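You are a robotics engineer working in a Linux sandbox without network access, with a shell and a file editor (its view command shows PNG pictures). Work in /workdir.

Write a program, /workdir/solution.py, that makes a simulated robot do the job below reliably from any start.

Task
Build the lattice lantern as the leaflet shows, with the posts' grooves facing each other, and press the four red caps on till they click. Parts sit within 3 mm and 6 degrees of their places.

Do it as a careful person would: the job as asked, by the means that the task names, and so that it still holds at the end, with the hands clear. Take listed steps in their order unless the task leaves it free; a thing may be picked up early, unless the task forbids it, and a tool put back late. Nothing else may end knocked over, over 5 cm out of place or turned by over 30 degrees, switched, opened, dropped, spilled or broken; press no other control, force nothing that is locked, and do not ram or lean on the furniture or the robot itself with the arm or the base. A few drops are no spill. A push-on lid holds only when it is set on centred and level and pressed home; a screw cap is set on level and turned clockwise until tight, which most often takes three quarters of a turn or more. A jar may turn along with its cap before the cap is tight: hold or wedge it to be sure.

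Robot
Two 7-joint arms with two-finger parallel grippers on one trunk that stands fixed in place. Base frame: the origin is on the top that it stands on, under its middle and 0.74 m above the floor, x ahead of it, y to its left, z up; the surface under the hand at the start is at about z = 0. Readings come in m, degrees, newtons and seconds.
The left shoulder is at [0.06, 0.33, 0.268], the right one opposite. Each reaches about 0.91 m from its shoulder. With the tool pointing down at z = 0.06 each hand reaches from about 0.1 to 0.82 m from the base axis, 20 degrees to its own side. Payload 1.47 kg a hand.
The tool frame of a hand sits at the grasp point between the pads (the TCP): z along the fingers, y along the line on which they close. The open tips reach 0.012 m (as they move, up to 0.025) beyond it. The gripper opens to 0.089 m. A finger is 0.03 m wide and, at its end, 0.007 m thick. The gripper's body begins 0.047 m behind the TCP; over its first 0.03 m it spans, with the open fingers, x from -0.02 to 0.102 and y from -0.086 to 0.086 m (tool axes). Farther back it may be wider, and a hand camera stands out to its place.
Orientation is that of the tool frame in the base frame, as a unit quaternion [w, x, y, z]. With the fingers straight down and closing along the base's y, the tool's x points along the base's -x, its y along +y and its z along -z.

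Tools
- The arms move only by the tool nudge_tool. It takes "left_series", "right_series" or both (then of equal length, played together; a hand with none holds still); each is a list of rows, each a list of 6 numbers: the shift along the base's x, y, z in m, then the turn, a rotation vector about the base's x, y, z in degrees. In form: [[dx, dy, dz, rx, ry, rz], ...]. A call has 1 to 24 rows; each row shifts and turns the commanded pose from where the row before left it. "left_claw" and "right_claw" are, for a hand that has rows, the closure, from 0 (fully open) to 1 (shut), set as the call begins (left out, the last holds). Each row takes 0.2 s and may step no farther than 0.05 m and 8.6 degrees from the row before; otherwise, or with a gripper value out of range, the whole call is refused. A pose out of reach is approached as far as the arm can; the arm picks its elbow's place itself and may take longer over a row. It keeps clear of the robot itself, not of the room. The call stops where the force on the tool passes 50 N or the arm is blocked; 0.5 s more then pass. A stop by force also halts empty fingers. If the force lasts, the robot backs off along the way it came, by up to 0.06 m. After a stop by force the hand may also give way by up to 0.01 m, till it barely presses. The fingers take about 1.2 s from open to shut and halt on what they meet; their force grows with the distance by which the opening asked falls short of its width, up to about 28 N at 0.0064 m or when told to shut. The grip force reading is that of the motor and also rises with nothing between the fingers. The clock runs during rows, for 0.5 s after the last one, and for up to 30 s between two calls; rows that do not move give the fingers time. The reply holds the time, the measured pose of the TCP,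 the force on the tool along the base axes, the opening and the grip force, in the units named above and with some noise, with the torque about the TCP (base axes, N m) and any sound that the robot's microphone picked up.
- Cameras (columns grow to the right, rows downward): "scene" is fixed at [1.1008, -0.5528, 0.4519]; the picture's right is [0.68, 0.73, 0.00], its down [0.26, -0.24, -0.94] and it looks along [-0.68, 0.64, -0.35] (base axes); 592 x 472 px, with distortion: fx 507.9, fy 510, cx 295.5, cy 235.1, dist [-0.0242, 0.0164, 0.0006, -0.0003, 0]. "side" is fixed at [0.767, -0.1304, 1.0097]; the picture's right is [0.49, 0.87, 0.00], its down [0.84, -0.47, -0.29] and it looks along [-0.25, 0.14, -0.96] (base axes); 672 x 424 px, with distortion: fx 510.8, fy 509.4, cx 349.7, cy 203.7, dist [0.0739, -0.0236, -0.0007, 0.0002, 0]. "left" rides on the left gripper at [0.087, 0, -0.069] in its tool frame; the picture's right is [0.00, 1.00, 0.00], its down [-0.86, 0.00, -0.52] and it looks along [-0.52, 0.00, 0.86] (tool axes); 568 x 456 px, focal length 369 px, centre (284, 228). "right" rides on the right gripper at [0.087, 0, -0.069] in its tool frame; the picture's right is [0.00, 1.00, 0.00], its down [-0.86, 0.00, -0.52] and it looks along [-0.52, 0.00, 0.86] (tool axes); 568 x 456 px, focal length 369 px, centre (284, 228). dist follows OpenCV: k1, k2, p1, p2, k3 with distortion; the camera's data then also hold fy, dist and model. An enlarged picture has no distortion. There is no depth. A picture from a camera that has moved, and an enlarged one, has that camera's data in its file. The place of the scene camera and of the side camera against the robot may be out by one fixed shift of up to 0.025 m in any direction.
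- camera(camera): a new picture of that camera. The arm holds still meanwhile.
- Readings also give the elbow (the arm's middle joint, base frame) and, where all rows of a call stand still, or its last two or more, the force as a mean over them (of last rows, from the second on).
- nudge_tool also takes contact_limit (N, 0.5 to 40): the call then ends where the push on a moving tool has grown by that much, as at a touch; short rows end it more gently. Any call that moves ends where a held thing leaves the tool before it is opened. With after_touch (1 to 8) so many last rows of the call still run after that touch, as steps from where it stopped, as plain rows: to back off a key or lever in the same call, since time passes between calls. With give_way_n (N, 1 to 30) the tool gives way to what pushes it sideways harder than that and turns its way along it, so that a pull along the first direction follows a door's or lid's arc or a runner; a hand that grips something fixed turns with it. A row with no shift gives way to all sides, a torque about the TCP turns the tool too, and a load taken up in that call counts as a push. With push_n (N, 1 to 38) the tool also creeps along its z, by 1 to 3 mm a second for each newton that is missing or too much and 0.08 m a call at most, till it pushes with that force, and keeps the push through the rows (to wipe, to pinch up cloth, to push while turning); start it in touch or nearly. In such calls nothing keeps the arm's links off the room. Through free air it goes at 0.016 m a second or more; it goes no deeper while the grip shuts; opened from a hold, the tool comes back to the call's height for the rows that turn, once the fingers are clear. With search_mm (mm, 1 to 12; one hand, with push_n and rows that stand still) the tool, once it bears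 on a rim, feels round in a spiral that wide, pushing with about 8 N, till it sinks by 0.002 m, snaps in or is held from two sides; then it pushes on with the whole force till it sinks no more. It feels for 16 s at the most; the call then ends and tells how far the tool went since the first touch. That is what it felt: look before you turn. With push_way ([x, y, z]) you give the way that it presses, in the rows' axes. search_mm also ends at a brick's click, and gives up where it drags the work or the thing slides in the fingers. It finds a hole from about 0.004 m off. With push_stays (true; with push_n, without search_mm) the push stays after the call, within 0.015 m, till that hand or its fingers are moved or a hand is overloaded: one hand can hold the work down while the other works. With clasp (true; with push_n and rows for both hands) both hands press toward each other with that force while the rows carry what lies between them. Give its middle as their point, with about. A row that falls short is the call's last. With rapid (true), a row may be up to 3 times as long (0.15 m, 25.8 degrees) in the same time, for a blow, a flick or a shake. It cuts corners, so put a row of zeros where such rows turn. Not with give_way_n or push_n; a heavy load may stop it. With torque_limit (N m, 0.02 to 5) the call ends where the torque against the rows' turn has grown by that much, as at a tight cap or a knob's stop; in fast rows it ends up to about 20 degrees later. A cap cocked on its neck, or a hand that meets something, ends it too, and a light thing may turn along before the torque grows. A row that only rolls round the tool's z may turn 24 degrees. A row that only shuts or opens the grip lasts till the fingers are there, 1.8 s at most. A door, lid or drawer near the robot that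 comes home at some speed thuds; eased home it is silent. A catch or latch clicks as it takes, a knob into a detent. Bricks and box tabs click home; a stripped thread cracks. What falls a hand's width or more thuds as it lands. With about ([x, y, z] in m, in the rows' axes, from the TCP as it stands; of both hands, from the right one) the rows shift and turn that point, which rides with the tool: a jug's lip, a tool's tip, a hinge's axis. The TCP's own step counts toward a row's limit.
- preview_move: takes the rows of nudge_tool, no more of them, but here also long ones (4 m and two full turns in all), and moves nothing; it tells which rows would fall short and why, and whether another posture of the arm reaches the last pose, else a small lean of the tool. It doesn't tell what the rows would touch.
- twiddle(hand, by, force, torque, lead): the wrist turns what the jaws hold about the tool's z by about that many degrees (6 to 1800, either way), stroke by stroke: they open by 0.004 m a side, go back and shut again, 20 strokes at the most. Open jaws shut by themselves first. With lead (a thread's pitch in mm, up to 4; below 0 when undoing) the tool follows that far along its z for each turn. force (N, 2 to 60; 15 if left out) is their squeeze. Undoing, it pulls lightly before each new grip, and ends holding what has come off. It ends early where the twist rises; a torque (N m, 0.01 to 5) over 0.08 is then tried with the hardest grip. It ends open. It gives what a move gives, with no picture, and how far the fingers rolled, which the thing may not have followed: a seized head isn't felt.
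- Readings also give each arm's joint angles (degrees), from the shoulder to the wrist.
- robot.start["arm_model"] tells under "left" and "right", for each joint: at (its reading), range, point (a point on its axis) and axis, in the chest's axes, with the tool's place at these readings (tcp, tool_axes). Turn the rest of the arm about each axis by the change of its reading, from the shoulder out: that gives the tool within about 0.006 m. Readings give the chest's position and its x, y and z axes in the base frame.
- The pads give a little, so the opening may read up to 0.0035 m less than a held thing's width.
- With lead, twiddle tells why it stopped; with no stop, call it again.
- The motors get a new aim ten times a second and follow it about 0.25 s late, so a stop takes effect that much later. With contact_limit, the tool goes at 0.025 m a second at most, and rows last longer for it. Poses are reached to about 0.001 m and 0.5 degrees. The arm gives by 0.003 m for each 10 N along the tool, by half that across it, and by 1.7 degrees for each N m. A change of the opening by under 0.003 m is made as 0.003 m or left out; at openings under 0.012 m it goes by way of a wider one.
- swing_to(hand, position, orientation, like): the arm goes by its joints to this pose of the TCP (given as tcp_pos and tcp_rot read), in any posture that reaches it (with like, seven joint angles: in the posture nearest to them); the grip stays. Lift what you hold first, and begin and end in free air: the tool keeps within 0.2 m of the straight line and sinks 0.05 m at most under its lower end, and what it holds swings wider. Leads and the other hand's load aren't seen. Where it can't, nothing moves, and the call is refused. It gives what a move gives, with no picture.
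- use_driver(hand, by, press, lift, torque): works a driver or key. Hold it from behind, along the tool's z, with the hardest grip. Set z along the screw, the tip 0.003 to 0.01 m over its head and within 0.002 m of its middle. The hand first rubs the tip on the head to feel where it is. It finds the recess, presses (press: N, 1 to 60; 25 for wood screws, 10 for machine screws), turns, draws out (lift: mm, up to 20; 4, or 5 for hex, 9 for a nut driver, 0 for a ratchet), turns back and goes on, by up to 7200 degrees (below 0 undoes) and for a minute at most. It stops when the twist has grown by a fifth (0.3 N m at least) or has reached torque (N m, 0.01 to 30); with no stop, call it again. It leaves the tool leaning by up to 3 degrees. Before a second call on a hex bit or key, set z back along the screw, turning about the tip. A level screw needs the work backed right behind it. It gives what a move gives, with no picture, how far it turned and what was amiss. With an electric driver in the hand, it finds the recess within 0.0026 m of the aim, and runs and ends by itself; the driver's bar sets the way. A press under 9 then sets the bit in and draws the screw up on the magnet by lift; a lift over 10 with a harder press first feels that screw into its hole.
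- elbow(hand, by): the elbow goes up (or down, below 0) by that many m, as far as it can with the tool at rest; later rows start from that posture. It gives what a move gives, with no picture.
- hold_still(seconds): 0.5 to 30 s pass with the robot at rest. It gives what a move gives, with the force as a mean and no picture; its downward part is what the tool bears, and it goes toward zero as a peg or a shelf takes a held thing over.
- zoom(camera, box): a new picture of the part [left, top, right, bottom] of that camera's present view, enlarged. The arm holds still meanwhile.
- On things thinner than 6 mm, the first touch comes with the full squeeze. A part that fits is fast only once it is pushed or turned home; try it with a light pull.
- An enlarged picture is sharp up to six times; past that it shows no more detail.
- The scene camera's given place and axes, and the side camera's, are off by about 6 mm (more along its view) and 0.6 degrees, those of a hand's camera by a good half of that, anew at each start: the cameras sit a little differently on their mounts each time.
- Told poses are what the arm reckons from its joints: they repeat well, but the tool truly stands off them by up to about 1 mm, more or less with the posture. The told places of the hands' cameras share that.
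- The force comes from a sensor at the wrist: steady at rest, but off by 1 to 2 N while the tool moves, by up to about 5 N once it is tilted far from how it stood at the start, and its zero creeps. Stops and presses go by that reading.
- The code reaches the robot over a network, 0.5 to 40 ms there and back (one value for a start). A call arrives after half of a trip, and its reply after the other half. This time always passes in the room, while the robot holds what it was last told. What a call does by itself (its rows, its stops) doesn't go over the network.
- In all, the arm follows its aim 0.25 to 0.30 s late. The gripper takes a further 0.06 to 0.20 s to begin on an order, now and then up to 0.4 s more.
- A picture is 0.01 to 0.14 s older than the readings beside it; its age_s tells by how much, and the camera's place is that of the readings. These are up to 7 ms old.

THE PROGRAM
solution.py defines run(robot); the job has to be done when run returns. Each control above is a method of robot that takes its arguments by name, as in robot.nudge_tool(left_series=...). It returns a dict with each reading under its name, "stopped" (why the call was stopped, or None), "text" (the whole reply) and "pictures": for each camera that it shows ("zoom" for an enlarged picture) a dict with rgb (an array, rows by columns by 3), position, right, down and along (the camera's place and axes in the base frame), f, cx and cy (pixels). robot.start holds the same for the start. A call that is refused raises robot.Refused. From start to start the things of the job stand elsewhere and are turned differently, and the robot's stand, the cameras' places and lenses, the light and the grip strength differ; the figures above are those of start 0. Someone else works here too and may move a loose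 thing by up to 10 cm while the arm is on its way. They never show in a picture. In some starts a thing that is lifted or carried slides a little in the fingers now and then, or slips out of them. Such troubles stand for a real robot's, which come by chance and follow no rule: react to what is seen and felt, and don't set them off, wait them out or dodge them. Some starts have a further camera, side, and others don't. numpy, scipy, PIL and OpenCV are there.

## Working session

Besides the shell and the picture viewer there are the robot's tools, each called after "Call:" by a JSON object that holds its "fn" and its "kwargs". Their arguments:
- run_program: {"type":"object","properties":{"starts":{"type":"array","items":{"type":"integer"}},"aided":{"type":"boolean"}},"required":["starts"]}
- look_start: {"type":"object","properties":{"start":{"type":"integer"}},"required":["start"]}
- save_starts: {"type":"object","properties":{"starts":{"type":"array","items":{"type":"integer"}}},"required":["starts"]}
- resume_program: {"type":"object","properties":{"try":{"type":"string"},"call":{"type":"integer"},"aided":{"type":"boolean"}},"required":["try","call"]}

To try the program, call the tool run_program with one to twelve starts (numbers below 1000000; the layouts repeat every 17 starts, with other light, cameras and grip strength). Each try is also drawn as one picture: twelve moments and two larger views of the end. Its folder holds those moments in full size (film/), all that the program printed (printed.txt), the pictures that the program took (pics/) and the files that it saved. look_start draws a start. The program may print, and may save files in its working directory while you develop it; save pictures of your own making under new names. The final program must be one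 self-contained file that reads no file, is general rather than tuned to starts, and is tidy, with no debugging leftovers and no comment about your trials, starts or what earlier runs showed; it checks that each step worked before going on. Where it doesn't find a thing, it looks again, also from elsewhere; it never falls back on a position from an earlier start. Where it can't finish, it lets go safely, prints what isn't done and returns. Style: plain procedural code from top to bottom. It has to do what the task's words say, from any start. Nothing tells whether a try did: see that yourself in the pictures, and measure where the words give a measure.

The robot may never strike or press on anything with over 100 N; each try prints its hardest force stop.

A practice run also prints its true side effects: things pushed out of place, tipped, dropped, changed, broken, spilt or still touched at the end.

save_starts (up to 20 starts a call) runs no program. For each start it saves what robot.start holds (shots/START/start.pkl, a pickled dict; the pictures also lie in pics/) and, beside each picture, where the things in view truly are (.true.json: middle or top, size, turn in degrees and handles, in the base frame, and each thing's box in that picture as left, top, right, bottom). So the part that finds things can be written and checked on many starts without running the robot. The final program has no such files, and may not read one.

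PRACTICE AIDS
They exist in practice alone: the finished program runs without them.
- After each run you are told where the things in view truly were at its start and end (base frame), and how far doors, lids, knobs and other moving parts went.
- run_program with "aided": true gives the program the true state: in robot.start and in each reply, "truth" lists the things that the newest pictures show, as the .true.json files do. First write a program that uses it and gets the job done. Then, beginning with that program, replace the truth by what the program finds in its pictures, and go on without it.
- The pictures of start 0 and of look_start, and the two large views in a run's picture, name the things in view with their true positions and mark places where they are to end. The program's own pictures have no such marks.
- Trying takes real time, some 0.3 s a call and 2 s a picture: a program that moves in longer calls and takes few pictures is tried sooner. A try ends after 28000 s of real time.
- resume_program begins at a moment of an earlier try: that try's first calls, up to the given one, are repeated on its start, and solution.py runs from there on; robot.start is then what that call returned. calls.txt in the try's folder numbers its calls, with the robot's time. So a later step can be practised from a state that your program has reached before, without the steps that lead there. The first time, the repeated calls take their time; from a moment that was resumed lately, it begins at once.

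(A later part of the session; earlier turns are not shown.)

```bash
cd /workdir && cat src/00_head.py src/10_kin.py src/20_shapes.py
```

```text
"""Builds the lattice lantern of the leaflet with two arms and their hand cameras.

Each part is found by its colour, measured by fitting its edges to two close pictures, gripped, measured again in
the hand, felt into its seat and checked there. Poses are 4 x 4 matrices in the base frame; lengths are in metres
and angles in degrees unless said otherwise.
"""
from contextlib import contextmanager, suppress
from itertools import dropwhile, product, takewhile

import cv2
import numpy as np
from numpy.linalg import inv, norm
from scipy.ndimage import maximum_filter, uniform_filter
from scipy.optimize import least_squares, linear_sum_assignment
from scipy.spatial import ConvexHull, KDTree
from scipy.spatial.transform import Rotation

HANDS = ("left", "right")
ELBOW_BENT = 44           # joint 4 stays above this; with the arm straighter, the elbow wanders
FULL_OPENING = 0.0888
REST = np.array([-33, -33, 30, 80, 16, 105, -10])      # of the left arm; the right one is its mirror image
BACK = 0.09               # the hand looks at a part from this far behind its grip
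HOVER = 0.055             # a held part waits this far above its seat's mouth
SAG = 0.025               # a held part may have slid down this far in the fingers
RELEASE = 0.006           # the fingers open by at least this much to let go
DETOUR = 20               # what laying a part down on the way costs in a plan
STIFFNESS = 3300          # newtons for each metre that the arm gives
MAT_TOP = 0.012
MAT_HALF = np.array([0.165, 0.4])
TABLE = np.array([[-0.3, -0.47], [0.19, 0.46]])      # about the mat's middle: where a part's middle is safe on the table
WALLS = (0.70, 0.65)      # from the mat's middle to the window sills behind it and to its left

COUNTS = dict(base=1, frame=1, post=4, panel=4, leaflet=1, roof=1, cup=1, rail=4, candle=1, cap=4)
ROUND = ("cup", "candle", "cap")
LEANING = (4, 4, 5, 20, 20, 12)     # how far off (mm, degrees) a part may be that leans on something
SURE, LIKELY = 0.5, 1.2             # the costs up to which a fit to the pictures is trusted, and believed

# Where a part is tried beside its seat's middle, in units of the seat's play: one row for each new measurement.
TRIALS = [[(0, 0), (0, 1), (0, -1), (1, 0), (-1, 0)],
          [(0, 0), (1, 1), (-1, -1), (1, -1), (-1, 1)],
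          [(0, 0), (0, 2), (0, -2), (2, 0), (-2, 0)]]

# The leaflet's steps. For each: the first seat in the base's frame (the others are quarter turns of it), how deep the
# seat is, how far the part may drop into it, the turn that leaves the part as it was, and what it is fitted to.
STEPS = dict(cup=dict(at=(0, 0, 0.026), depth=0.008, play=0.0012, drop=0.004, same=30, host="base"),
             candle=dict(at=(0, 0, 0.039), depth=0.011, play=0.0015, drop=0.008, same=30, host="cup"),
             post=dict(at=(-0.054, -0.054, 0.026), depth=0.019, play=0.0012, drop=0, same=360, host="base"),
             panel=dict(at=(0, -0.054, 0.026), depth=0.118, play=0.0007, drop=0.032, same=180, host="post"),
             rail=dict(at=(0, -0.054, 0.123), depth=0.021, play=0.0007, drop=0.012, same=180, host="post"),
             frame=dict(at=(0, 0, 0.144), depth=0.021, play=0.0015, drop=0, same=90, host="post"),
             cap=dict(at=(-0.054, -0.054, 0.154), depth=0.011, play=0.0012, drop=0.006, same=15, host="post"),
             roof=dict(at=(0, 0, 0.146), depth=0.008, play=0.002, drop=0, same=90, host="frame"))

# Where parts are gripped, in mm: the axis that the fingers close along (r: any radius), the width there, the point
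# between the pads, how far the tips reach past that point, how far to a side the pads may sit, and the grip's cost.
GRIPS = dict(cup=[("r", 50.8, (0, 0, 18), (12, 7), (0,), 0), ("r", 50.8, (0, 0, 14), (5,), (10, -10), 3)],
             candle=[("r", 38, (0, 0, 25), (10, 6), (0,), 0)],
             post=[(axis, 20, (0, 0, z), (14, 8, 0, -4), (0,), (92 - z) / 15) for z in (92, 59, 26) for axis in "xy"],
             panel=[("y", 6, (0, 0, 86), (24, 11), (0,), 0)],
             rail=[("y", 12.8, (x, 0, 12), (9, 6), (0,), abs(x) / 40) for x in (0, 24, -24)]
             + [("z", 20, (x, 0, 10), (4.4, 1), (0,), abs(x) / 40) for x in (0, 24, -24)],
             frame=[("y", 42, (0, 55, 5), (3.3,), (0,), 0)],
             cap=[("r", 20.4, (0, 0, 8), (8, 5), (0, 10, -10), 0)],
             roof=[("r", 20.8, (0, 0, 36), (9,), (0,), 0)])

STAR = np.r_[np.eye(3), -np.eye(3)]
TOLD_MOUNT = np.array([[0, -0.8559, -0.5171, 0.087], [1, 0, 0, 0], [0, -0.5171, 0.8559, -0.069], [0, 0, 0, 1]])

# Balls that cover the left arm: its link, and the place from the shoulder with all joints at zero.
BALL = 0.05
ARM_BALLS = np.array([[0, 0, -0.056, 0], [1, 0, -0.055, 0.06], [1, 0, -0.04, 0.13], [1, 0, 0, 0.12], [1, 0, 0, 0.19],
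                      [2, 0.02, 0, 0.25], [2, 0.053, 0.05, 0.293], [2, 0.053, -0.05, 0.293], [3, 0.02, 0.04, 0.35],
                      [3, 0.02, -0.04, 0.35], [3, -0.015, 0, 0.41], [3, -0.025, 0, 0.48], [4, -0.025, 0, 0.56],
                      [4, -0.025, 0.05, 0.635], [4, -0.025, -0.05, 0.635], [5, -0.06, 0, 0.65], [5, -0.1, 0, 0.66]])

# Colours as log(red / green), log(blue / green) and log brightness, less the mat's: in light, in shade, tolerance.
COLOURS = dict(mat=((0.0, 0.0, 0.3), (0.02, 0.0, -0.8), 0.06),
               white=((0.17, 0.01, 1.0), (0.135, -0.04, -0.2), 0.045),
               maple=((0.18, -0.05, 1.0), (0.225, -0.165, -0.1), 0.058),
               oak=((0.285, -0.23, 0.6), (0.33, -0.33, -0.6), 0.06),
               walnut=((0.28, -0.04, -0.1), (0.44, -0.19, -1.3), 0.08),
               cherry=((0.51, -0.25, 0.3), (0.59, -0.36, -0.9), 0.09),
               lattice=((0.16, 0.0, 0.6), (0.47, -0.19, -0.2), 0.06),
               red=((0.7, -0.02, 0.1), (1.15, -0.14, -1.2), 0.17))

ARMS = {}                 # hand -> kinematic model, camera mount and what it holds
TONES = {}                # camera -> the mat's colour as it sees it
SHAPES = {}               # kind of part -> geometry
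PARTS = []                # what has been found: kind, pose and, once it is built in, its seat
ROOM = {}                 # the mat, the racks and the height maps that motions are checked against
NOW = {}                  # the robot and its newest readings


# ---------------------------------------------------------------- poses (4 x 4 matrices, metres, degrees)

def unit(v):
    v = np.asarray(v, float)
    return v / np.maximum(np.linalg.norm(v, axis=-1, keepdims=True), 1e-12)


def shift(x=0.0, y=0.0, z=0.0):
    pose = np.eye(4)
    pose[:3, 3] = x, y, z
    return pose


def turn(axis, degrees):
    pose = np.eye(4)
    axis = np.eye(3)["xyz".index(axis)] if isinstance(axis, str) else unit(axis)
    pose[:3, :3] = Rotation.from_rotvec(axis * np.radians(degrees)).as_matrix()
    return pose


def twist(step):
    """The pose that shifts by step[:3] and turns by the rotation vector step[3:] (radians)."""
    pose = shift(*step[:3])
    pose[:3, :3] = Rotation.from_rotvec(step[3:]).as_matrix()
    return pose


def untwist(pose):
    return np.r_[pose[:3, 3], Rotation.from_matrix(pose[:3, :3]).as_rotvec()]


def carry(pose, points):
    return np.asarray(points, float) @ pose[:3, :3].T + pose[:3, 3]


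def gap(a, b):
    """Distance and angle between two poses."""
    step = untwist(inv(a) @ b)
    return norm(step[:3]), np.degrees(norm(step[3:]))


def heading(pose):
    return np.degrees(np.arctan2(pose[1, 0], pose[0, 0]))


def pointing(yaw, pitch=0.0):
    """Fingers down and the camera looking towards yaw; a pitch above 0 lifts the camera over the fingers."""
    return turn("z", yaw) @ turn("y", 180 + pitch)


# ---------------------------------------------------------------- the arms' kinematics

def chain(arm, joints):
    """For each row of joint angles: the motions of the seven links, then the tool's pose."""
    angles = np.radians(np.atleast_2d(joints))
    links = np.empty((len(angles), 8, 4, 4))
    pose = np.eye(4)
    for j, cross in enumerate(arm["cross"]):
        a = angles[:, j, None, None]
        pose = pose @ (np.eye(4) + np.sin(a) * cross + (1 - np.cos(a)) * (cross @ cross))
        links[:, j] = pose
    links[:, 7] = pose @ arm["tool"]
    return links


def screws(axis, point):
    cross = np.zeros((7, 4, 4))
    cross[:, :3, :3] = np.cross(np.eye(3), axis[:, None])
    cross[:, :3, 3] = np.cross(point, axis)
    return cross


def read_arm(start, hand):
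    """The arm's model in the base frame, restated for all joints at zero and counted about +y and +z."""
    told = start["arm_model"][hand]
    chest = shift(*start["chest position"])
    chest[:3, :3] = np.transpose(start["chest axes"])
    tcp = shift(*told["tcp"])
    tcp[:3, :3] = Rotation.from_matrix(np.transpose(told["tool_axes"])).as_matrix()
    point, axis = carry(chest, told["point"]), unit(told["axis"]) @ chest[:3, :3].T
    links = chain(dict(cross=screws(axis, point), tool=chest @ tcp), -np.array(told["at"]))[0]
    point = np.array([carry(links[j], point[j]) for j in range(7)])
    axis = np.einsum("jab,jb->ja", links[:7, :3, :3], axis)
    sign = np.sign(axis.sum(axis=1))
    axis *= sign[:, None]
    side = 1 if hand == "left" else -1
    return dict(sign=sign, range=np.sort(told["range"] * sign[:, None]), tool=links[7], point=point, axis=axis,
                cross=screws(axis, point), side=side, rest=REST * side ** np.arange(1, 8),
                balls=ARM_BALLS[:, 1:] * [1, side, 1] + point[0])


def first_guess(hand, poses, roll, wrist_side):
    """Elbow-up joint angles for each tool pose, with the upper arm rolled and the wrist bent to one side."""
    arm = ARMS[hand]
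    wrist = poses[:, :3, 3] - 0.25 * poses[:, :3, 2] - arm["point"][0]
    joints = np.tile([0.0, 10, roll, 100, 0, 0, 0], (len(poses), 1))
    joints[:, 0] = np.degrees(np.arctan2(wrist[:, 1], wrist[:, 0])) - 0.8 * roll
    rest = np.swapaxes(chain(arm, joints)[:, 3, :3, :3], 1, 2) @ poses[:, :3, :3] @ arm["tool"][:3, :3].T
    joints[:, 4] = np.degrees(np.arctan2(wrist_side * rest[:, 1, 2], wrist_side * rest[:, 0, 2]))
    joints[:, 5] = np.degrees(np.arccos(np.clip(rest[:, 2, 2], -1, 1))) * wrist_side
    joints[:, 6] = np.degrees(np.arctan2(wrist_side * rest[:, 2, 1], -wrist_side * rest[:, 2, 0]))
    return (solve_arm(hand, poses, joints)[0] + 180) % 360 - 180


def solve_arm(hand, poses, guess):
    """Joint angles near a guess for each tool pose, and the degrees left to the nearest limit (below 0: no reach)."""
    arm = ARMS[hand]
    poses = np.reshape(poses, (-1, 4, 4))
    joints = np.array(np.broadcast_to(guess, (len(poses), 7)), float)
    free = [0, 1, 3, 4, 5, 6]
    unsolved = np.arange(len(poses))
    for _ in range(16):
        links = chain(arm, joints[unsolved])
        reached, goal = links[:, 7], poses[unsolved]
        error = np.c_[goal[:, :3, 3] - reached[:, :3, 3],
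                      0.3 * Rotation.from_matrix(goal[:, :3, :3] @ np.swapaxes(reached[:, :3, :3], 1, 2)).as_rotvec()]
        far = norm(error, axis=1) > 1e-4
        unsolved, links, error = unsolved[far], links[far], error[far]
        if not len(unsolved):
            break
        axes = np.einsum("njab,jb->nja", links[:, :7, :3, :3], arm["axis"])
        points = np.einsum("njab,jb->nja", links[:, :7, :3, :3], arm["point"]) + links[:, :7, :3, 3]
        slopes = np.concatenate([np.cross(axes, links[:, 7:, :3, 3] - points), 0.3 * axes], axis=2)[:, free]
        step = np.linalg.solve(slopes @ np.swapaxes(slopes, 1, 2) + 1e-4 * np.eye(6), slopes @ error[..., None])[..., 0]
        step *= np.minimum(1, 0.35 / np.abs(step).max(axis=1, keepdims=True))
        joints[np.ix_(unsolved, free)] += np.degrees(step)
    spare = np.minimum(joints - arm["range"][:, 0], arm["range"][:, 1] - joints).min(axis=1) - 8
    spare = np.min([spare, joints[:, 1] + 60, joints[:, 3] - ELBOW_BENT, 160 - joints[:, 3],
                    np.abs(joints[:, 5]) - 12], axis=0)
    spare[unsolved] = -1
    return joints, spare


# ---------------------------------------------------------------- shapes of the parts (given in mm)

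def square(hx, hy=None, x=0, y=0):
    return np.array([[1, 1], [-1, 1], [-1, -1], [1, -1]]) * [hx, hy or hx] + [x, y]


def disc(r, x=0, y=0):
    a = np.arange(32) * np.pi / 16
    return np.c_[x + r * np.cos(a), y + r * np.sin(a)]


def loft(*levels):
    """Rings of corners (height, outline), from the bottom up."""
    return np.array([np.c_[ring, np.full(len(ring), z)] for z, ring in levels], float) / 1000


def prism(ring, bottom, top):
    return loft((bottom, ring), (top, ring))


def lathe(*profile):
    return loft(*[(z, disc(r)) for z, r in profile])


def edges(rings, skip=()):
    """Rows of (start, end, the two faces' normals); a clockwise outline is a hole. Skips the rings named."""
    ahead = np.roll(rings, -1, axis=1)
    sides = unit(np.cross(ahead[:-1] - rings[:-1], rings[1:] - rings[:-1]))
    up = np.broadcast_to([0.0, 0, 1], rings[:1].shape)
    faces = np.concatenate([-up, sides, up])
    level = np.stack([rings, ahead, faces[:-1], faces[1:]], axis=2)
    upright = np.stack([rings[:-1], rings[1:], np.roll(sides, 1, axis=1), sides], axis=2)
    return np.concatenate([np.delete(level, list(skip), axis=0), upright]).reshape(-1, 4, 3)


def rim(ring, bottom, top, level=1):
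    """The edge of a hole's mouth: at its top (level 1) or bottom (0)."""
    return edges(prism(ring[::-1], bottom, top), skip=[1 - level])[:len(ring)]


def hull(corners):
    """The planes (normal, offset) that bound a convex body."""
    return np.unique(ConvexHull(corners.reshape(-1, 3)).equations.round(6) + 0.0, axis=0)


def skin(rings, spacing):
    """Points all over a convex loft."""
    corners = rings.reshape(-1, 3)
    points = []
    for a, b, c in corners[ConvexHull(corners).simplices]:
        n = int(max(norm(b - a), norm(c - a), norm(c - b)) / spacing * 2) + 1
        i, j = np.triu_indices(n + 1)
        points.append(a + np.outer(i / n, b - a) + np.outer(1 - j / n, c - a))
    points = np.concatenate([corners] + points)
    return points[np.unique(np.round(points / spacing), axis=0, return_index=True)[1]]


def border(half, bottom, top):
    """Points round an upright rectangle that faces x."""
    corners = np.array([[0, half, bottom], [0, half, top], [0, -half, top], [0, -half, bottom]]) / 1000
    return np.linspace(corners, np.roll(corners, 1, axis=0), 12, endpoint=False).reshape(-1, 3)


def shape(bodies, lines=None, rounding=0.0, colour=None):
    """A part: convex bodies that hide and block things, and points along the edges that a camera sees."""
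    lines = np.concatenate([edges(b) for b in bodies] if lines is None else lines)
    length = norm(lines[:, 1] - lines[:, 0], axis=1)
    count = np.ceil(length / max(0.001, length.max() / 100)).astype(int)
    line = np.repeat(np.arange(len(lines)), count)
    part_way = np.concatenate([(np.arange(n) + 0.5) / n for n in count])
    corners = np.concatenate([b.reshape(-1, 3) for b in bodies])
    middle = (corners.min(axis=0) + corners.max(axis=0)) / 2
    return dict(point=lines[line, 0] + part_way[:, None] * (lines[line, 1] - lines[line, 0]),
                way=((lines[:, 1] - lines[:, 0]) / count[:, None])[line], faces=lines[line, 2:],
                sharp=np.einsum("ij,ij->i", lines[line, 2], lines[line, 3]) < 0.8,
                rounding=rounding / 1000, colour=colour, bodies=bodies, corners=corners, middle=middle,
                radius=norm(corners - middle, axis=1).max(),
                hulls=[hull(b[:, ::2] if b.shape[1] > 16 else b) for b in bodies],
                skin=np.concatenate([skin(b, max(0.004, length.max() / 30)) for b in bodies]))


def make_shapes():
    corners = square(54)
    base, peg = prism(square(76), 0, 26), lathe((26, 5), (32.8, 5), (34, 3.9))
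    bars = [prism(square(*b), 0, 10) for b in ((76, 21, 0, 55), (76, 21, 0, -55), (21, 34, 55, 0), (21, 34, -55, 0))]
    section = np.array([[10, 10], [3.7, 10], [3.7, 5], [-3.7, 5], [-3.7, 10], [-10, 10],
                        [-10, -10], [10, -10], [10, -3.7], [5, -3.7], [5, 3.7], [10, 3.7]])
    tenon = loft((-19, square(3.7)), (-16.5, square(5)), (0, square(5)))
    pin = lathe((118, 4), (136.5, 4), (139, 2.4))
    plan = np.array([[48.5, 3], [43.7, 3], [43.7, 6.4], [-43.7, 6.4], [-43.7, 3], [-48.5, 3]])
    bowl, foot = lathe((3, 19.8), (11.5, 25.4), (24, 25.4)), lathe((0, 19.8), (3, 19.8))
    wax, flame = lathe((0, 17.8), (1.5, 19), (30, 19), (31.7, 18.4), (32.7, 17.2), (33, 16)), lathe((33, 3.3), (37, 4.5), (49, 0.8))
    collar = lathe((0, 9.3), (1.8, 10.2), (13, 10.2), (15, 8.3))
    dome = lathe((15, 8.3), (18, 8.9), (21, 7.8), (25, 5.3), (27, 2.5), (27.5, 0.8))
    plug = loft((0, square(31.3)), (2.5, square(33.3)), (8, square(33.3)))
    hip = loft((8, square(39)), (12, square(39)), (23.2, square(11)))
    neck, knob = lathe((23.2, 7), (28, 7)), lathe((28, 7), (30, 10.4), (41.5, 10.4), (45, 6))
    board, lean = prism(square(1.5, 210, -1.5), 2, 315), turn("y", -28.7)
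    SHAPES.update(
        base=shape([base, peg], [edges(base)] + [rim(square(5.2, 5.2, *c), 0, 26) for c in corners], 0.4, "oak"),
        frame=shape(bars, [edges(prism(square(76), 0, 10)), rim(square(34), 0, 10), rim(square(34), 0, 10, 0)]
                    + [rim(disc(4.75, *c), 0, 10) for c in corners], 0.4, "oak"),
        post=shape([prism(square(10), 0, 118), tenon, pin],
                   [edges(prism(section, 0, 118)), edges(tenon, [1, 2]), edges(pin, [0, 1])], 0.4, "walnut"),
        panel=shape([prism(square(48.5, 3), 0, 97)], None, 0.5, "cherry"),
        rail=shape([prism(square(43.7, 6.4), 0, 20), prism(square(48.5, 3), 0, 20)],
                   [edges(prism(np.r_[plan, -plan], 0, 20))], 0.7, "maple"),
        cup=shape([bowl, foot], [edges(bowl, [0]), edges(foot, [1]), rim(disc(19.8), 0, 24), rim(disc(5.8), 0, 9, 0)], 0.4, "red"),
        candle=shape([wax, flame], [edges(wax, [3, 4, 5]), edges(flame, [0, 1])], 0.0, "white"),
        cap=shape([collar, dome], [edges(collar, [2]), edges(dome, [0, 5]), rim(disc(4.5), 0, 9, 0)], 0.0, "red"),
        roof=shape([hip, plug, neck, knob], [edges(hip), edges(plug, [1, 2]), edges(knob, [0, 1, 2, 3])], 0.0, "walnut"),
        leaflet=shape([carry(lean, board)], [carry(lean, edges(board))], 0.0, "white"))
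    SHAPES["leaflet"].update(inner=carry(lean, border(202, 10, 307)), beside=carry(lean, border(222, -12, 327)))
    SHAPES["candle"].update(middle=np.array([0, 0, 0.0165]), radius=0.033)
    SHAPES["panel"].update(inner=carry(turn("z", 90), border(45.5, 3, 94)))
    up, side, lying = np.eye(4), turn("x", 90), turn("y", 90)
    rests = dict(base=[(up, 90, 0)], frame=[(up, 90, 0)], post=[(up, 1, 0), (lying, 360, 0.2)],
                 panel=[(turn("z", 90), 1, 0), (side, 90, 0.3)], rail=[(up, 180, 0), (side, 180, 0.05)],
                 cup=[(up, 1, 0), (side @ side, 1, 0.1), (lying, 360, 0.1)], candle=[(up, 1, 0), (lying, 360, 0.1)],
                 cap=[(lying, 360, 0), (up, 1, 0.1)], roof=[(up, 90, 0), (turn("y", 135), 360, 0.2)],
                 leaflet=[(up, 360, 0)])
    for kind, form in SHAPES.items():
        tilt, yaw = 1 if kind == "base" else 3 if kind in ("frame", "post", "panel") else 9, 18 if kind in ROUND else 4
        form.update(rests=rests[kind], doubt=(3, 3, 4, tilt, tilt, yaw) if kind != "leaflet" else (10, 10, 2, 1, 1, 3))
    SHAPES["groove"] = shape(SHAPES["post"]["bodies"], [edges(prism(section, 0, 118), [0])[[8, 9, 10, 20, 23]]], 0.4, "walnut")
    SHAPES["ends"] = shape(SHAPES["post"]["bodies"], [edges(tenon, [2]), edges(pin, [0, 1])], 0.4, "walnut")
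    SHAPES["post rack"] = shape([prism(square(27, 16), 0, 23), prism(square(30, 39), 0, 4)])
    SHAPES["panel rack"] = shape([prism(square(15, 41), 0, 24), prism(square(24, 52), 0, 4)])


def finger_tip(width):
    """How far the finger tips reach beyond the TCP at this opening."""
    return np.sqrt(0.0547 ** 2 - (width / 2 - 0.01) ** 2) - 0.0297


def hand_boxes(width):
    """The gripper at this opening as boxes (low corner, high corner) in the tool frame; the pads come first."""
    y, z = width / 2, finger_tip(width)
    sides = [([-0.016, y, z - 0.040], [0.016, y + 0.007, z]),
             ([-0.010, y, z - 0.040], [0.010, y + 0.0135, z - 0.009]),
             ([-0.014, y + 0.001, -0.050], [0.014, y + 0.022, z - 0.038]),
             ([-0.010, y + 0.001, -0.055], [0.010, y + 0.037, z - 0.050]),
             ([-0.008, 0.040, -0.090], [0.008, 0.054 + 0.74 * y, z - 0.060])]
    boxes = [box for low, high in sides
             for box in ((low, high), ([low[0], -high[1], low[2]], [high[0], -low[1], high[2]]))]
    return np.array(boxes + [([-0.029, -0.053, -0.085], [0.029, 0.053, -0.045]),
                             ([-0.039, -0.052, -0.190], [0.039, 0.052, -0.085]),
                             ([-0.058, -0.017, -0.120], [-0.030, 0.017, -0.075]),
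                             ([0.071, -0.015, -0.098], [0.112, 0.015, -0.060]),
                             ([0.030, -0.006, -0.128], [0.090, 0.006, -0.085])])


def box_corners(boxes):
    pick = np.array(list(np.ndindex(2, 2, 2)))
    return boxes[:, pick, np.arange(3)]
```

```bash
cd /workdir && cat src/30_fit.py src/35_detect.py
```

```text
# ---------------------------------------------------------------- fitting a part's edges to pictures

def project(view, points):
    """Pixels (column, row) and depths of points."""
    local = (points - view["pose"][:3, 3]) @ view["pose"][:3, :3]
    depth = np.maximum(local[..., 2], 1e-3)
    return local[..., :2] / depth[..., None] * view["f"] + view["centre"], depth


def sample(image, pixels, outside=0):
    pixels = np.clip(pixels, -1e4, 1e4).astype(np.float32)
    flat = pixels.reshape(-1, 2)
    rows = np.pad(flat, ((0, -len(flat) % 1024), (0, 0))).reshape(-1, 1024, 2)
    values = cv2.remap(image, rows, None, cv2.INTER_LINEAR, borderValue=(outside,) * 4)
    return values.reshape((-1,) + image.shape[2:])[:len(flat)].reshape(pixels.shape[:-1] + image.shape[2:])


def hidden(eye, points, form, pose, margin):
    """Which points the body hides from the eye, when it is grown by margin."""
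    eye, points = carry(inv(pose), eye), carry(inv(pose), points)
    ray = eye - points
    along = np.clip(np.einsum("ij,ij->i", form["middle"] - points, ray) / (ray ** 2).sum(axis=1), 0, 1)
    near = np.flatnonzero(norm(points + along[:, None] * ray - form["middle"], axis=1) < form["radius"] + 0.002)
    result = np.zeros(len(points), bool)
    for planes in form["hulls"] if len(near) else []:
        slope = ray[near] @ planes[:, :3].T
        at = (margin - points[near] @ planes[:, :3].T - planes[:, 3]) / np.where(np.abs(slope) < 1e-9, 1e-9, slope)
        enter = np.where(slope <= -1e-9, at, 0).max(axis=1)
        result[near] |= np.maximum(enter, 0) < np.where(slope > -1e-9, at, 1).min(axis=1)
    return result


def visible_edges(view, items, others, most=400):
    """Evenly spread edge points that this view sees: places, outward normals in the picture, and which are outlines."""
    eye = view["pose"][:3, 3]
    found = []
    for number, (kind, pose) in enumerate(items):
        form = SHAPES[kind]
        sight = unit(carry(inv(pose), eye) - form["point"])
        front = np.einsum("ijk,ik->ij", form["faces"], sight) > 0
        outline = front[:, 0] != front[:, 1]
        use = outline | (form["sharp"] & front[:, 0])
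        way, sight, outline, faces = form["way"][use], sight[use], outline[use], form["faces"][use]
        across = unit(np.cross(way, sight))
        out = faces.sum(axis=1)
        across *= np.where(np.einsum("ij,ij->i", across, out) < 0, -1, 1)[:, None]
        inset = out / (1 + np.maximum(np.einsum("ij,ij->i", faces[:, 0], faces[:, 1]), 0))[:, None]
        points = form["point"][use] + form["rounding"] * (np.where(outline[:, None], across, unit(out)) - inset)
        turned = pose[:3, :3].T
        found.append(np.c_[carry(pose, points), way @ turned, across @ turned, outline, np.full(len(way), number),
                           carry(pose, form["point"][use])])
    found = np.concatenate(found)
    pixels, depth = project(view, found[:, :3])
    keep = (depth > 0.03) & (sample(view["clear"], pixels) > 0.99)
    found, pixels = found[keep], pixels[keep]
    way = project(view, found[:, :3] + found[:, 3:6])[0] - pixels
    run = np.cumsum(norm(way, axis=1))
    keep = np.diff(run // max(3.0, run[-1] / most), prepend=-1) > 0 if len(run) else []
    found, pixels, way = found[keep], pixels[keep], way[keep]
    keep = np.ones(len(found), bool)
    for kind, pose in items:
        keep &= ~hidden(eye, found[:, 11:], SHAPES[kind], pose, -0.00015)
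    for kind, pose in others:
        keep &= ~hidden(eye, found[:, 11:] + 0.002 * unit(eye - found[:, 11:]), SHAPES[kind], pose, 0.0007)
    found, pixels, way = found[keep], pixels[keep], unit(way[keep])
    normal = way[:, ::-1] * [1, -1]
    outward = project(view, found[:, :3] + 1e-4 * found[:, 6:9])[0] - pixels
    normal *= np.where(np.einsum("ij,ij->i", normal, outward) < 0, -1, 1)[:, None]
    return found[:, :3], pixels, normal, found[:, 9] > 0, found[:, 10].astype(int)


def edge_evidence(view, items, others, pivot, reach):
    """For each visible edge point: how it moves with the pose, and the colour steps found across it."""
    points, pixels, normal, outline, item = visible_edges(view, items, others)
    if not len(points):
        return None
    depth = project(view, points)[1]
    pull = np.c_[normal * view["f"], -np.einsum("ij,ij->i", normal, pixels - view["centre"])] / depth[:, None]
    pull = pull @ view["pose"][:3, :3].T @ pivot[:3, :3]
    slopes = np.c_[pull, np.cross(carry(inv(pivot), points), pull)]
    line = pixels[:, None] + np.arange(-reach - 2, reach + 3)[:, None] * normal[:, None]
    beside = normal[:, None, ::-1] * [1, -1]
    colours = sum(sample(view["image"], line + k * beside) for k in (-2, -1, 0, 1, 2)) / 5
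    step = norm(colours[:, 2:] - colours[:, :-2], axis=2)
    before, here, after = step[:, :-2], step[:, 1:-1], step[:, 2:]
    contrast = here / (colours[:, 2:-2].mean(axis=2) + 40)
    peak = (here > before) & (here >= after) & (contrast > 0.035) & (sample(view["clear"], line[:, 2:-2]) > 0.99)
    strength = peak * contrast / (contrast + 0.1)
    for number, (kind, _) in enumerate(items):
        mine = outline & (item == number)
        if mine.any():
            match = sample(likeness(view, SHAPES[kind]["colour"]), line[mine])
            strength[mine] *= 0.6 + 0.4 * (match[:, :-4] - match[:, 4:])
    strength[~outline] *= 0.7
    offset = np.arange(-reach, reach + 1) + 0.5 * (after - before) / np.maximum(2 * here - before - after, 1e-6) * peak
    return slopes, strength, offset, outline, depth / view["f"]


def gather_evidence(views, items, others, pivot, reach):
    found = [edge_evidence(view, items, others + view["held"], pivot, reach) for view in views]
    found = [f for f in found if f is not None]
    return [np.concatenate(column) for column in zip(*found)] if found else None


def search_step(slopes, strength, spread, offset, rng):
    """The step of the pose, within its spread, that lays most edge points on colour steps."""
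    reach = strength.shape[1] // 2
    places = np.arange(-reach, reach + 1)
    rows = np.arange(len(slopes)) * len(places) + reach
    best, scale = np.zeros((1, 6)), 1.0
    for _ in range(7):
        width = np.maximum(norm(slopes * spread, axis=1) * scale * 0.9, 1.5)
        ramp = places * 0.5 / width[:, None]
        smooth = np.maximum(np.maximum.accumulate(strength + ramp, axis=1) - ramp,
                            np.maximum.accumulate((strength - ramp)[:, ::-1], axis=1)[:, ::-1] + ramp)
        tries = np.r_[best, best[rng.integers(len(best), size=500)] + rng.normal(size=(500, 6)) * spread * scale]
        moved = np.rint(np.clip(tries @ slopes.T, -reach, reach)).astype(int)
        score = smooth.ravel()[moved + rows].mean(axis=1) - 0.004 * (((tries + offset) / spread) ** 2).sum(axis=1)
        best, scale = tries[np.argsort(-score)[:6]], scale * 0.6
    return best[0]


def fit(views, items, others, spread, pivot=None):
    """Moves the items (kind, pose) as one rigid thing, about a pivot, until their edges lie on the pictures' edges.

    spread is how far off they may be: three shifts in mm and three turns in degrees, in the pivot's axes.
    Returns the motion, the share of the outline that the pictures bear out, and the motion's information matrix.
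    """
    if pivot is None:
        pivot = shift(*np.mean([carry(pose, SHAPES[kind]["middle"]) for kind, pose in items], axis=0))
    spread = np.r_[np.array(spread[:3]) / 1000, np.radians(spread[3:])]
    rng = np.random.default_rng(0)
    state = np.eye(4)
    size = max(SHAPES[kind]["radius"] for kind, _ in items)
    scale = max(view["f"] / norm(view["pose"][:3, 3] - pivot[:3, 3]) for view in views)
    wide = int(np.clip(2.5 * scale * (spread[:3].max() + size * spread[3:].max()), 8, 90))
    for stage in range(5):
        motion = pivot @ state @ inv(pivot)
        evidence = gather_evidence(views, [(kind, motion @ pose) for kind, pose in items], others, pivot,
                                   (wide, max(wide // 2, 8), 5, 4, 4)[stage])
        if evidence is None or len(evidence[0]) < 12:
            return np.eye(4), 0.0, np.diag(spread ** -2.0)
        slopes, strength, offset, outline, pixel = evidence
        if stage < 2:
            some = slice(None, None, len(slopes) // 400 + 1)
            step = search_step(slopes[some], strength[some], spread * (1, 0.3)[stage], untwist(state) * (1, 0.3)[stage], rng)
        else:
            step, rows = np.zeros(6), np.arange(len(slopes))
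            for _ in range(4):
                slack = np.maximum(0.00025 / pixel, 1.0) * (1.6, 1.1, 0.8)[stage - 2]
                miss = offset - (slopes @ step)[:, None]
                weight = strength / (1 + (miss / slack[:, None]) ** 2) ** 2
                nearest = weight.argmax(axis=1)
                weight, miss = weight[rows, nearest], miss[rows, nearest]
                information = (slopes.T * weight) @ slopes + np.diag(spread ** -2.0)
                step += np.linalg.solve(information, slopes.T @ (weight * miss) - (untwist(state) + step) / spread ** 2)
        state = twist(step) @ state
    agreed = (weight > 0.04) & (np.abs(miss) < np.maximum(0.0005 / pixel, 1.2))
    return pivot @ state @ inv(pivot), (agreed & outline).sum() / (outline.sum() + 5), information


# ---------------------------------------------------------------- finding parts by colour

def tones(image, pale=None):
    """Colours as COLOURS gives them. Channels that are burnt out are filled in as they would be for a pale colour."""
    logs = np.log(cv2.GaussianBlur(image, (0, 0), 0.9) + 4)
    if pale is not None:
        tint = np.float32([pale[0], 0, pale[1]])
        logs = np.where(image > 247, (logs - tint).max(axis=2, keepdims=True) + tint, logs)
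    return logs @ np.float32([[1, 0, 1 / 3], [-1, -1, 1 / 3], [0, 1, 1 / 3]])


def greenish(tone):
    return (tone[..., 0] < -0.1) & (np.abs(tone[..., 1]) < 0.12) & (tone[..., 2] > 3.6)


def mat_tone(images):
    """The mat's colour in a camera's pictures; other colours are judged against it."""
    tone = np.concatenate([tones(np.float32(image))[::4, ::4].reshape(-1, 3) for image in images])
    return np.median(tone[greenish(tone)], axis=0)


def likeness(view, colour):
    """For each pixel, from 0 to 1, how much it looks like this colour. The paper in a cherry lattice counts as cherry."""
    if colour not in view:
        light, shade, tolerance = COLOURS[colour]
        scale = np.float32([1, 1, 0.07]) / tolerance
        lit = TONES[view["camera"]] + np.float32(light)
        off = (tones(view["image"], lit if light[2] > 0.5 else None) - lit) * scale
        way = np.float32(np.subtract(shade, light)) * scale
        off -= np.clip(off @ way / (way @ way), 0, 1)[..., None] * way
        view[colour] = 1 / (1 + np.einsum("ijk,ijk->ij", off, off) ** 3)
        if colour == "white":
            view[colour][(view["image"].min(axis=2) > 215) & (np.ptp(view["image"], axis=2) < 25)] = 1
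        if colour == "cherry":
            framed = cv2.morphologyEx(view[colour], cv2.MORPH_CLOSE, np.ones((int(0.07 * view["f"]) * 2 + 1,) * 2))
            view[colour] = np.maximum(view[colour], framed * likeness(view, "lattice"))
    return view[colour]


def ground(points, margin=0.0):
    """The height of the mat, grown by margin, or of the table under points."""
    local = (points[..., :2] - ROOM["mat"][:2, 3]) @ ROOM["mat"][:2, :2]
    return MAT_TOP * (np.abs(local) < MAT_HALF + margin).all(axis=-1)


def grid(centre, half, cell):
    """Points on the table, in rows along x, that cover a rectangle about a pose."""
    x, y = np.meshgrid(np.arange(-half[0], half[0], cell), np.arange(-half[1], half[1], cell), indexing="ij")
    return carry(centre, np.stack([x, y, 0 * x], axis=2)) * [1, 1, 0]


def find_mat(views, near, doubt, yaws):
    """The mat's pose (its y along the long side), looked for within doubt of a pose and at these turns from it."""
    cell = doubt / 30
    size = tuple(np.rint(2 * MAT_HALF[::-1] / cell).astype(int))
    greens = [np.float32(greenish(tones(view["image"]))) * view["clear"] for view in views]
    best = (0, None)
    for yaw in yaws:
        points = grid(near @ turn("z", yaw), MAT_HALF + doubt, cell) + [0, 0, MAT_TOP]
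        seen = np.max([sample(green, project(view, points)[0]) for view, green in zip(views, greens)], axis=0)
        score = cv2.blur(seen, size, borderType=cv2.BORDER_CONSTANT)
        score -= 0.5 * cv2.blur(seen, (size[0] + 4, size[1] + 4), borderType=cv2.BORDER_CONSTANT)
        if score.max() > best[0]:
            middle = points[score > score.max() - 1e-4].mean(axis=0)
            best = (score.max(), shift(*middle[:2]) @ turn("z", heading(near) + yaw))
    return best[1] if best[0] > 0.08 else None


def outside(kind, points):
    """About how far points (in the part's frame) lie outside the part; below 0 inside it."""
    return np.min([(points @ planes[:, :3].T + planes[:, 3]).max(axis=-1) for planes in SHAPES[kind]["hulls"]], axis=0)


def resting(kind, tilt):
    """The part turned by tilt and set down with its middle over the origin."""
    middle, low = carry(tilt, SHAPES[kind]["middle"]), carry(tilt, SHAPES[kind]["corners"])[:, 2].min()
    return shift(-middle[0], -middle[1], -low) @ tilt


def probes(kind, up):
    """Points just inside a part, and points just beside it when its direction up is upright."""
    form, rng = SHAPES[kind], np.random.default_rng(0)
    points = rng.choice(form["skin"], 3000) + rng.normal(size=(3000, 3)) * max(0.004, form["radius"] / 30)
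    shaded = hidden(10 * up, points, form, np.eye(4), 0.003) | hidden(-10 * up, points, form, np.eye(4), 0.003)
    return form.get("inner", points[outside(kind, points) < -0.0012][:48]), form.get("beside", points[~shaded][:48])


def occupancy(views, colour, points, free):
    """From 0 to 1, how far the views that see these points agree that the colour is there."""
    total, count, least = np.zeros((3,) + points.shape[:-1], np.float32)
    for view, clear in zip(views, free):
        pixels = project(view, points)[0]
        match, clear = sample(likeness(view, colour), pixels), sample(clear, pixels)
        total, count, least = total + match * clear, count + clear, np.maximum(least, (1 - match) * clear)
    return np.where(count > 0.5, (total / np.maximum(count, 0.5) + 1 - least) / 2, 0.25).astype(np.float32)


def silhouette(view, items):
    mask = np.zeros(view["clear"].shape, np.uint8)
    for kind, pose in items:
        for body in SHAPES[kind]["bodies"]:
            pixels, depth = project(view, carry(pose, body.reshape(-1, 3)))
            if depth.min() > 0.01:
                cv2.fillConvexPoly(mask, cv2.convexHull(np.rint(pixels).astype(np.int32)), 1)
    return mask


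def openings(views, kind, others, height=0.0):
    """For each view, the pixels left free by the fingers, by panels, by parts of this one's colour and by higher ones."""
    others = [(k, pose) for k, pose in others if SHAPES[k]["colour"] in ("cherry", SHAPES[kind]["colour"])
              or (k != "leaflet" and carry(pose, SHAPES[k]["middle"])[2] > max(0.055, height + 0.02))]
    return [view["clear"] * (1 - cv2.dilate(silhouette(view, others + view["held"]), np.ones((3, 3), np.uint8)))
            for view in views]


def colour_score(views, kind, pose, free):
    """How much of the part's colour the views show within its outline, less half of that just around it."""
    sums = np.zeros((2, 3))
    for view, clear in zip(views, free):
        inner = silhouette(view, [(kind, pose)])
        around = cv2.dilate(inner, np.ones((11, 11), np.uint8)) - cv2.dilate(inner, np.ones((5, 5), np.uint8))
        for row, mask in zip(sums, (inner, around)):
            row += cv2.mean(likeness(view, SHAPES[kind]["colour"]) * clear, mask)[0] * mask.sum(), np.vdot(mask, clear), mask.sum()
    return np.dot(sums[:, 0] / (np.maximum(sums[:, 1], 0.3 * sums[:, 2]) + 20), [1, -0.5])


def candidates(views, kind, free, centre, half, most):
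    """Rough poses of a part at rest within a rectangle: the best for each way that it can lie, and how odd that is."""
    cell = max(0.002, SHAPES[kind]["radius"] / 35)
    points = grid(centre, np.add(half, SHAPES[kind]["radius"]), cell)
    points[..., 2] = ground(points, 0.006)
    rows, columns = points.shape[:2]
    pad = int(SHAPES[kind]["radius"] / cell) + 10
    layers, found = {}, []
    for tilt, yaws, oddness in SHAPES[kind]["rests"]:
        rest = resting(kind, tilt)
        inner, beside = probes(kind, rest[2, :3])
        weights = np.r_[np.full(len(inner), 1 / len(inner)), np.full(len(beside), -0.7 / len(beside))]
        yaws = np.arange(0, yaws, np.clip(0.25 / SHAPES[kind]["radius"], 4, 15))
        scores = np.zeros((len(yaws), rows, columns), np.float32)
        for score, yaw in zip(scores, yaws):
            for weight, (x, y, z) in zip(weights, carry(turn("z", yaw) @ rest, np.r_[inner, beside])):
                level, i, j = round(z / 0.008), round(x / cell) + pad, round(y / cell) + pad
                if level not in layers:
                    raised = points + [0, 0, level * 0.008]
                    layers[level] = np.pad(occupancy(views, SHAPES[kind]["colour"], raised, free), pad)
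                score += np.float32(weight) * layers[level][i:i + rows, j:j + columns]
        best = scores.max(axis=0)
        peaks = np.argwhere((best > 0.3) & (best >= cv2.dilate(best, np.ones((11, 11), np.uint8))))
        for i, j in sorted(peaks, key=lambda peak: -best[tuple(peak)])[:most]:
            yaw = heading(centre) + yaws[scores[:, i, j].argmax()]
            both_ways = abs(rest[2, 2]) < 0.1 and kind in ROUND + ("post",)
            found += [(shift(*points[i, j]) @ turn("z", yaw + flip) @ rest, oddness) for flip in (0, 180)[:1 + both_ways]]
    return found


def spots_of(views, kind, free, centre, half, most):
    """The places within a box where most of the part's colour is gathered."""
    cell = max(0.004, SHAPES[kind]["radius"] / 12)
    heights = centre[2, 3] + np.arange(-half[2], half[2], cell)
    points = grid(centre, half, cell)[:, :, None] + heights[:, None] * [0, 0, 1]
    filled = np.float32(occupancy(views, SHAPES[kind]["colour"], points, free) > 0.6)
    size = int(1.4 * SHAPES[kind]["radius"] / cell) + 1
    inner, outer = (uniform_filter(filled, (side, side, 3), mode="constant") for side in (size, 2 * size))
    peaks = (inner - outer > 0.02) & (inner - outer >= maximum_filter(inner - outer, size))
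    return points[peaks][np.argsort((outer - inner)[peaks])[:most]]


def tumbled(views, kind, others, centre, half, most):
    """Rough poses of a part that may lie at any slant, and on other things, within a box."""
    form, rng, found, low = SHAPES[kind], np.random.default_rng(0), [], centre[2, 3] - half[2]
    free = openings(views, kind, [(k, pose) for k, pose in others if carry(pose, SHAPES[k]["middle"])[2] > low - 0.04], low)
    for spot, (tilt, _, _) in product(spots_of(views, kind, free, centre, half, most), form["rests"]):
        inner, beside = probes(kind, tilt[2, :3])
        points = carry(tilt, np.r_[inner, beside] - form["middle"])
        weights = np.r_[np.full(len(inner), 1 / len(inner)), np.full(len(beside), -0.5 / len(beside))]
        places, turns = np.tile(spot, (480, 1)), Rotation.from_rotvec(np.outer(np.arange(480) * np.pi / 240, [0, 0, 1]))
        for scale in 0.72 ** np.arange(10):
            places = places + rng.normal(size=(480, 3)) * scale * form["radius"] / 4
            turns = Rotation.from_rotvec(rng.normal(size=(480, 3)) * scale * 0.4) * turns
            score = occupancy(views, form["colour"], places[:, None] + points @ turns.inv().as_matrix(), free) @ weights
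            best = np.tile(np.argsort(-score)[:12], 40)
            places, turns = places[best], turns[best]
        found += [twist(np.r_[places[0], turns[0].as_rotvec()]) @ turn("z", flip) @ tilt @ shift(*-form["middle"])
                  for flip in (0, 180)[:1 + (kind in ROUND + ("post",))]]
    return found


def overlap(a, b):
    """The share of item a that lies inside item b, or close to it if they have the same colour."""
    margin = 0.0025 if SHAPES[a[0]]["colour"] == SHAPES[b[0]]["colour"] else -0.001
    return np.mean(outside(b[0], carry(inv(b[1]) @ a[1], SHAPES[a[0]]["skin"][::5])) < margin)


def borne_out(views, kind, pose, others):
    """How well the views show the edges of a shape at this pose: above 0 if they are there."""
    evidence = gather_evidence(views, [(kind, pose)], others, pose, 4)
    if evidence is None:
        return 0
    _, strength, offset, _, pixel = evidence
    strength = (strength * (np.abs(offset) < np.maximum(0.0005 / pixel, 1)[:, None])).max(axis=1)
    return (strength - 0.3).sum() / (len(strength) + 15)


def turn_post(views, pose, others):
    """The post's pose, turned so that its pin, its tenon and its two grooves lie where the views show their edges."""
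    ends = [fit(views, [("post", end)], others, (0.5, 0.5, 0.5, 0.3, 0.3, 0.3))[0] @ end
            for end in (pose, pose @ shift(z=0.118) @ turn("x", 180))]
    same, flipped = (borne_out(views, "ends", end, others) for end in ends)
    pose = ends[1] if flipped > max(same + 0.08, 0.03) else pose
    grooves = np.array([borne_out(views, "groove", pose @ turn("z", 90 * side), others) for side in range(4)])
    dbg("   ends", round(same * 100), round(flipped * 100), "grooves", (grooves * 100).round())  #DBG
    return pose @ turn("z", 90 * np.argmax(grooves + np.roll(grooves, -1)))


def cost_of(choice):
    return choice["cost"]


def scored(views, kind, others, fitted):
    """Gives each fit a cost, by its edges' support and the colour that the others leave to it. The best comes first."""
    heights = [carry(entry["pose"], SHAPES[kind]["middle"])[2] for entry in fitted]
    free = openings(views, kind, others, min(heights, default=0))
    return sorted((dict(entry, cost=2 + entry["handicap"] - entry["support"] - colour_score(views, kind, entry["pose"], free))
                   for entry in fitted), key=cost_of)


def scored_fits(views, kind, others, tries, pivot=None):
    """Fits a part from each (pose, spread, handicap). Returns the fits, the best first."""
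    fitted = []
    for pose, spread, handicap in tries:
        motion, support, _ = fit(views, [(kind, pose)], others, spread, pivot)
        fitted.append(dict(pose=motion @ pose, support=support, handicap=handicap))
    return scored(views, kind, others, fitted)


def possible(kind, pose, others):
    """Whether a part can lie so: neither sunk into the table nor inside another thing."""
    corners, supports = carry(pose, SHAPES[kind]["corners"]), (kind + " rack", STEPS.get(kind, {}).get("host"))
    return ((corners[:, 2] - ground(corners, -0.01)).min() > -0.015
            and all(overlap((kind, pose), item) < 0.2 for item in others if item[0] not in supports))


def distinct(views, kind, count, others, fitted, limit):
    """Up to count parts (kind, pose) from the fits below this cost. Each is judged by what the earlier ones leave."""
    found = []
    fitted = sorted((entry for entry in fitted if entry["cost"] < limit + 0.2 and possible(kind, entry["pose"], others)), key=cost_of)
    while fitted and fitted[0]["cost"] < limit and len(found) < count:
        found.append((kind, fitted[0]["pose"]))
        fitted = [entry for entry in fitted if possible(kind, entry["pose"], found[-1:])]
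        if fitted and fitted[0]["cost"] > SURE / 2 and len(found) < count:
            fitted = scored(views, kind, others + found, fitted)
    return found


def find(views, kind, count, others, centre, half, guesses=(), boxes=()):
    """The poses of up to count parts of this kind that the views show within a rectangle, besides the others.

    If too few of them stand or lie plainly, they are also looked for at a slant, within each box (centre, half).
    """
    starts = [*guesses, *candidates(views, kind, openings(views, kind, others), centre, half, 2 * count + 2)]
    fitted = scored_fits(views, kind, others, [(pose, SHAPES[kind]["doubt"], oddness) for pose, oddness in starts])
    if kind in STEPS:
        poor = [entry for entry in fitted[:2 * count + 1] if 0.4 < entry["cost"] < 1.5]
        fitted += scored_fits(views, kind, others, [(entry["pose"], LEANING, entry["handicap"] + 0.1) for entry in poor])
    for box in boxes:
        sure = distinct(views, kind, count, others, fitted, SURE)
        if len(sure) < count:
            for pose in tumbled(views, kind, others + sure, *box, count - len(sure) + 3):
                fitted += scored_fits(views, kind, others, [(pose, spread, 0.1) for spread in (SHAPES[kind]["doubt"], LEANING)])
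    dbg('   scores', kind, [(round(2 - float(f["cost"]), 2), round(f["handicap"], 2)) for f in sorted(fitted, key=cost_of)[:count + 3]])  #DBG
    return [turn_post(views, pose, others) if kind == "post" else pose
            for _, pose in distinct(views, kind, count, others, fitted, LIKELY)]
```

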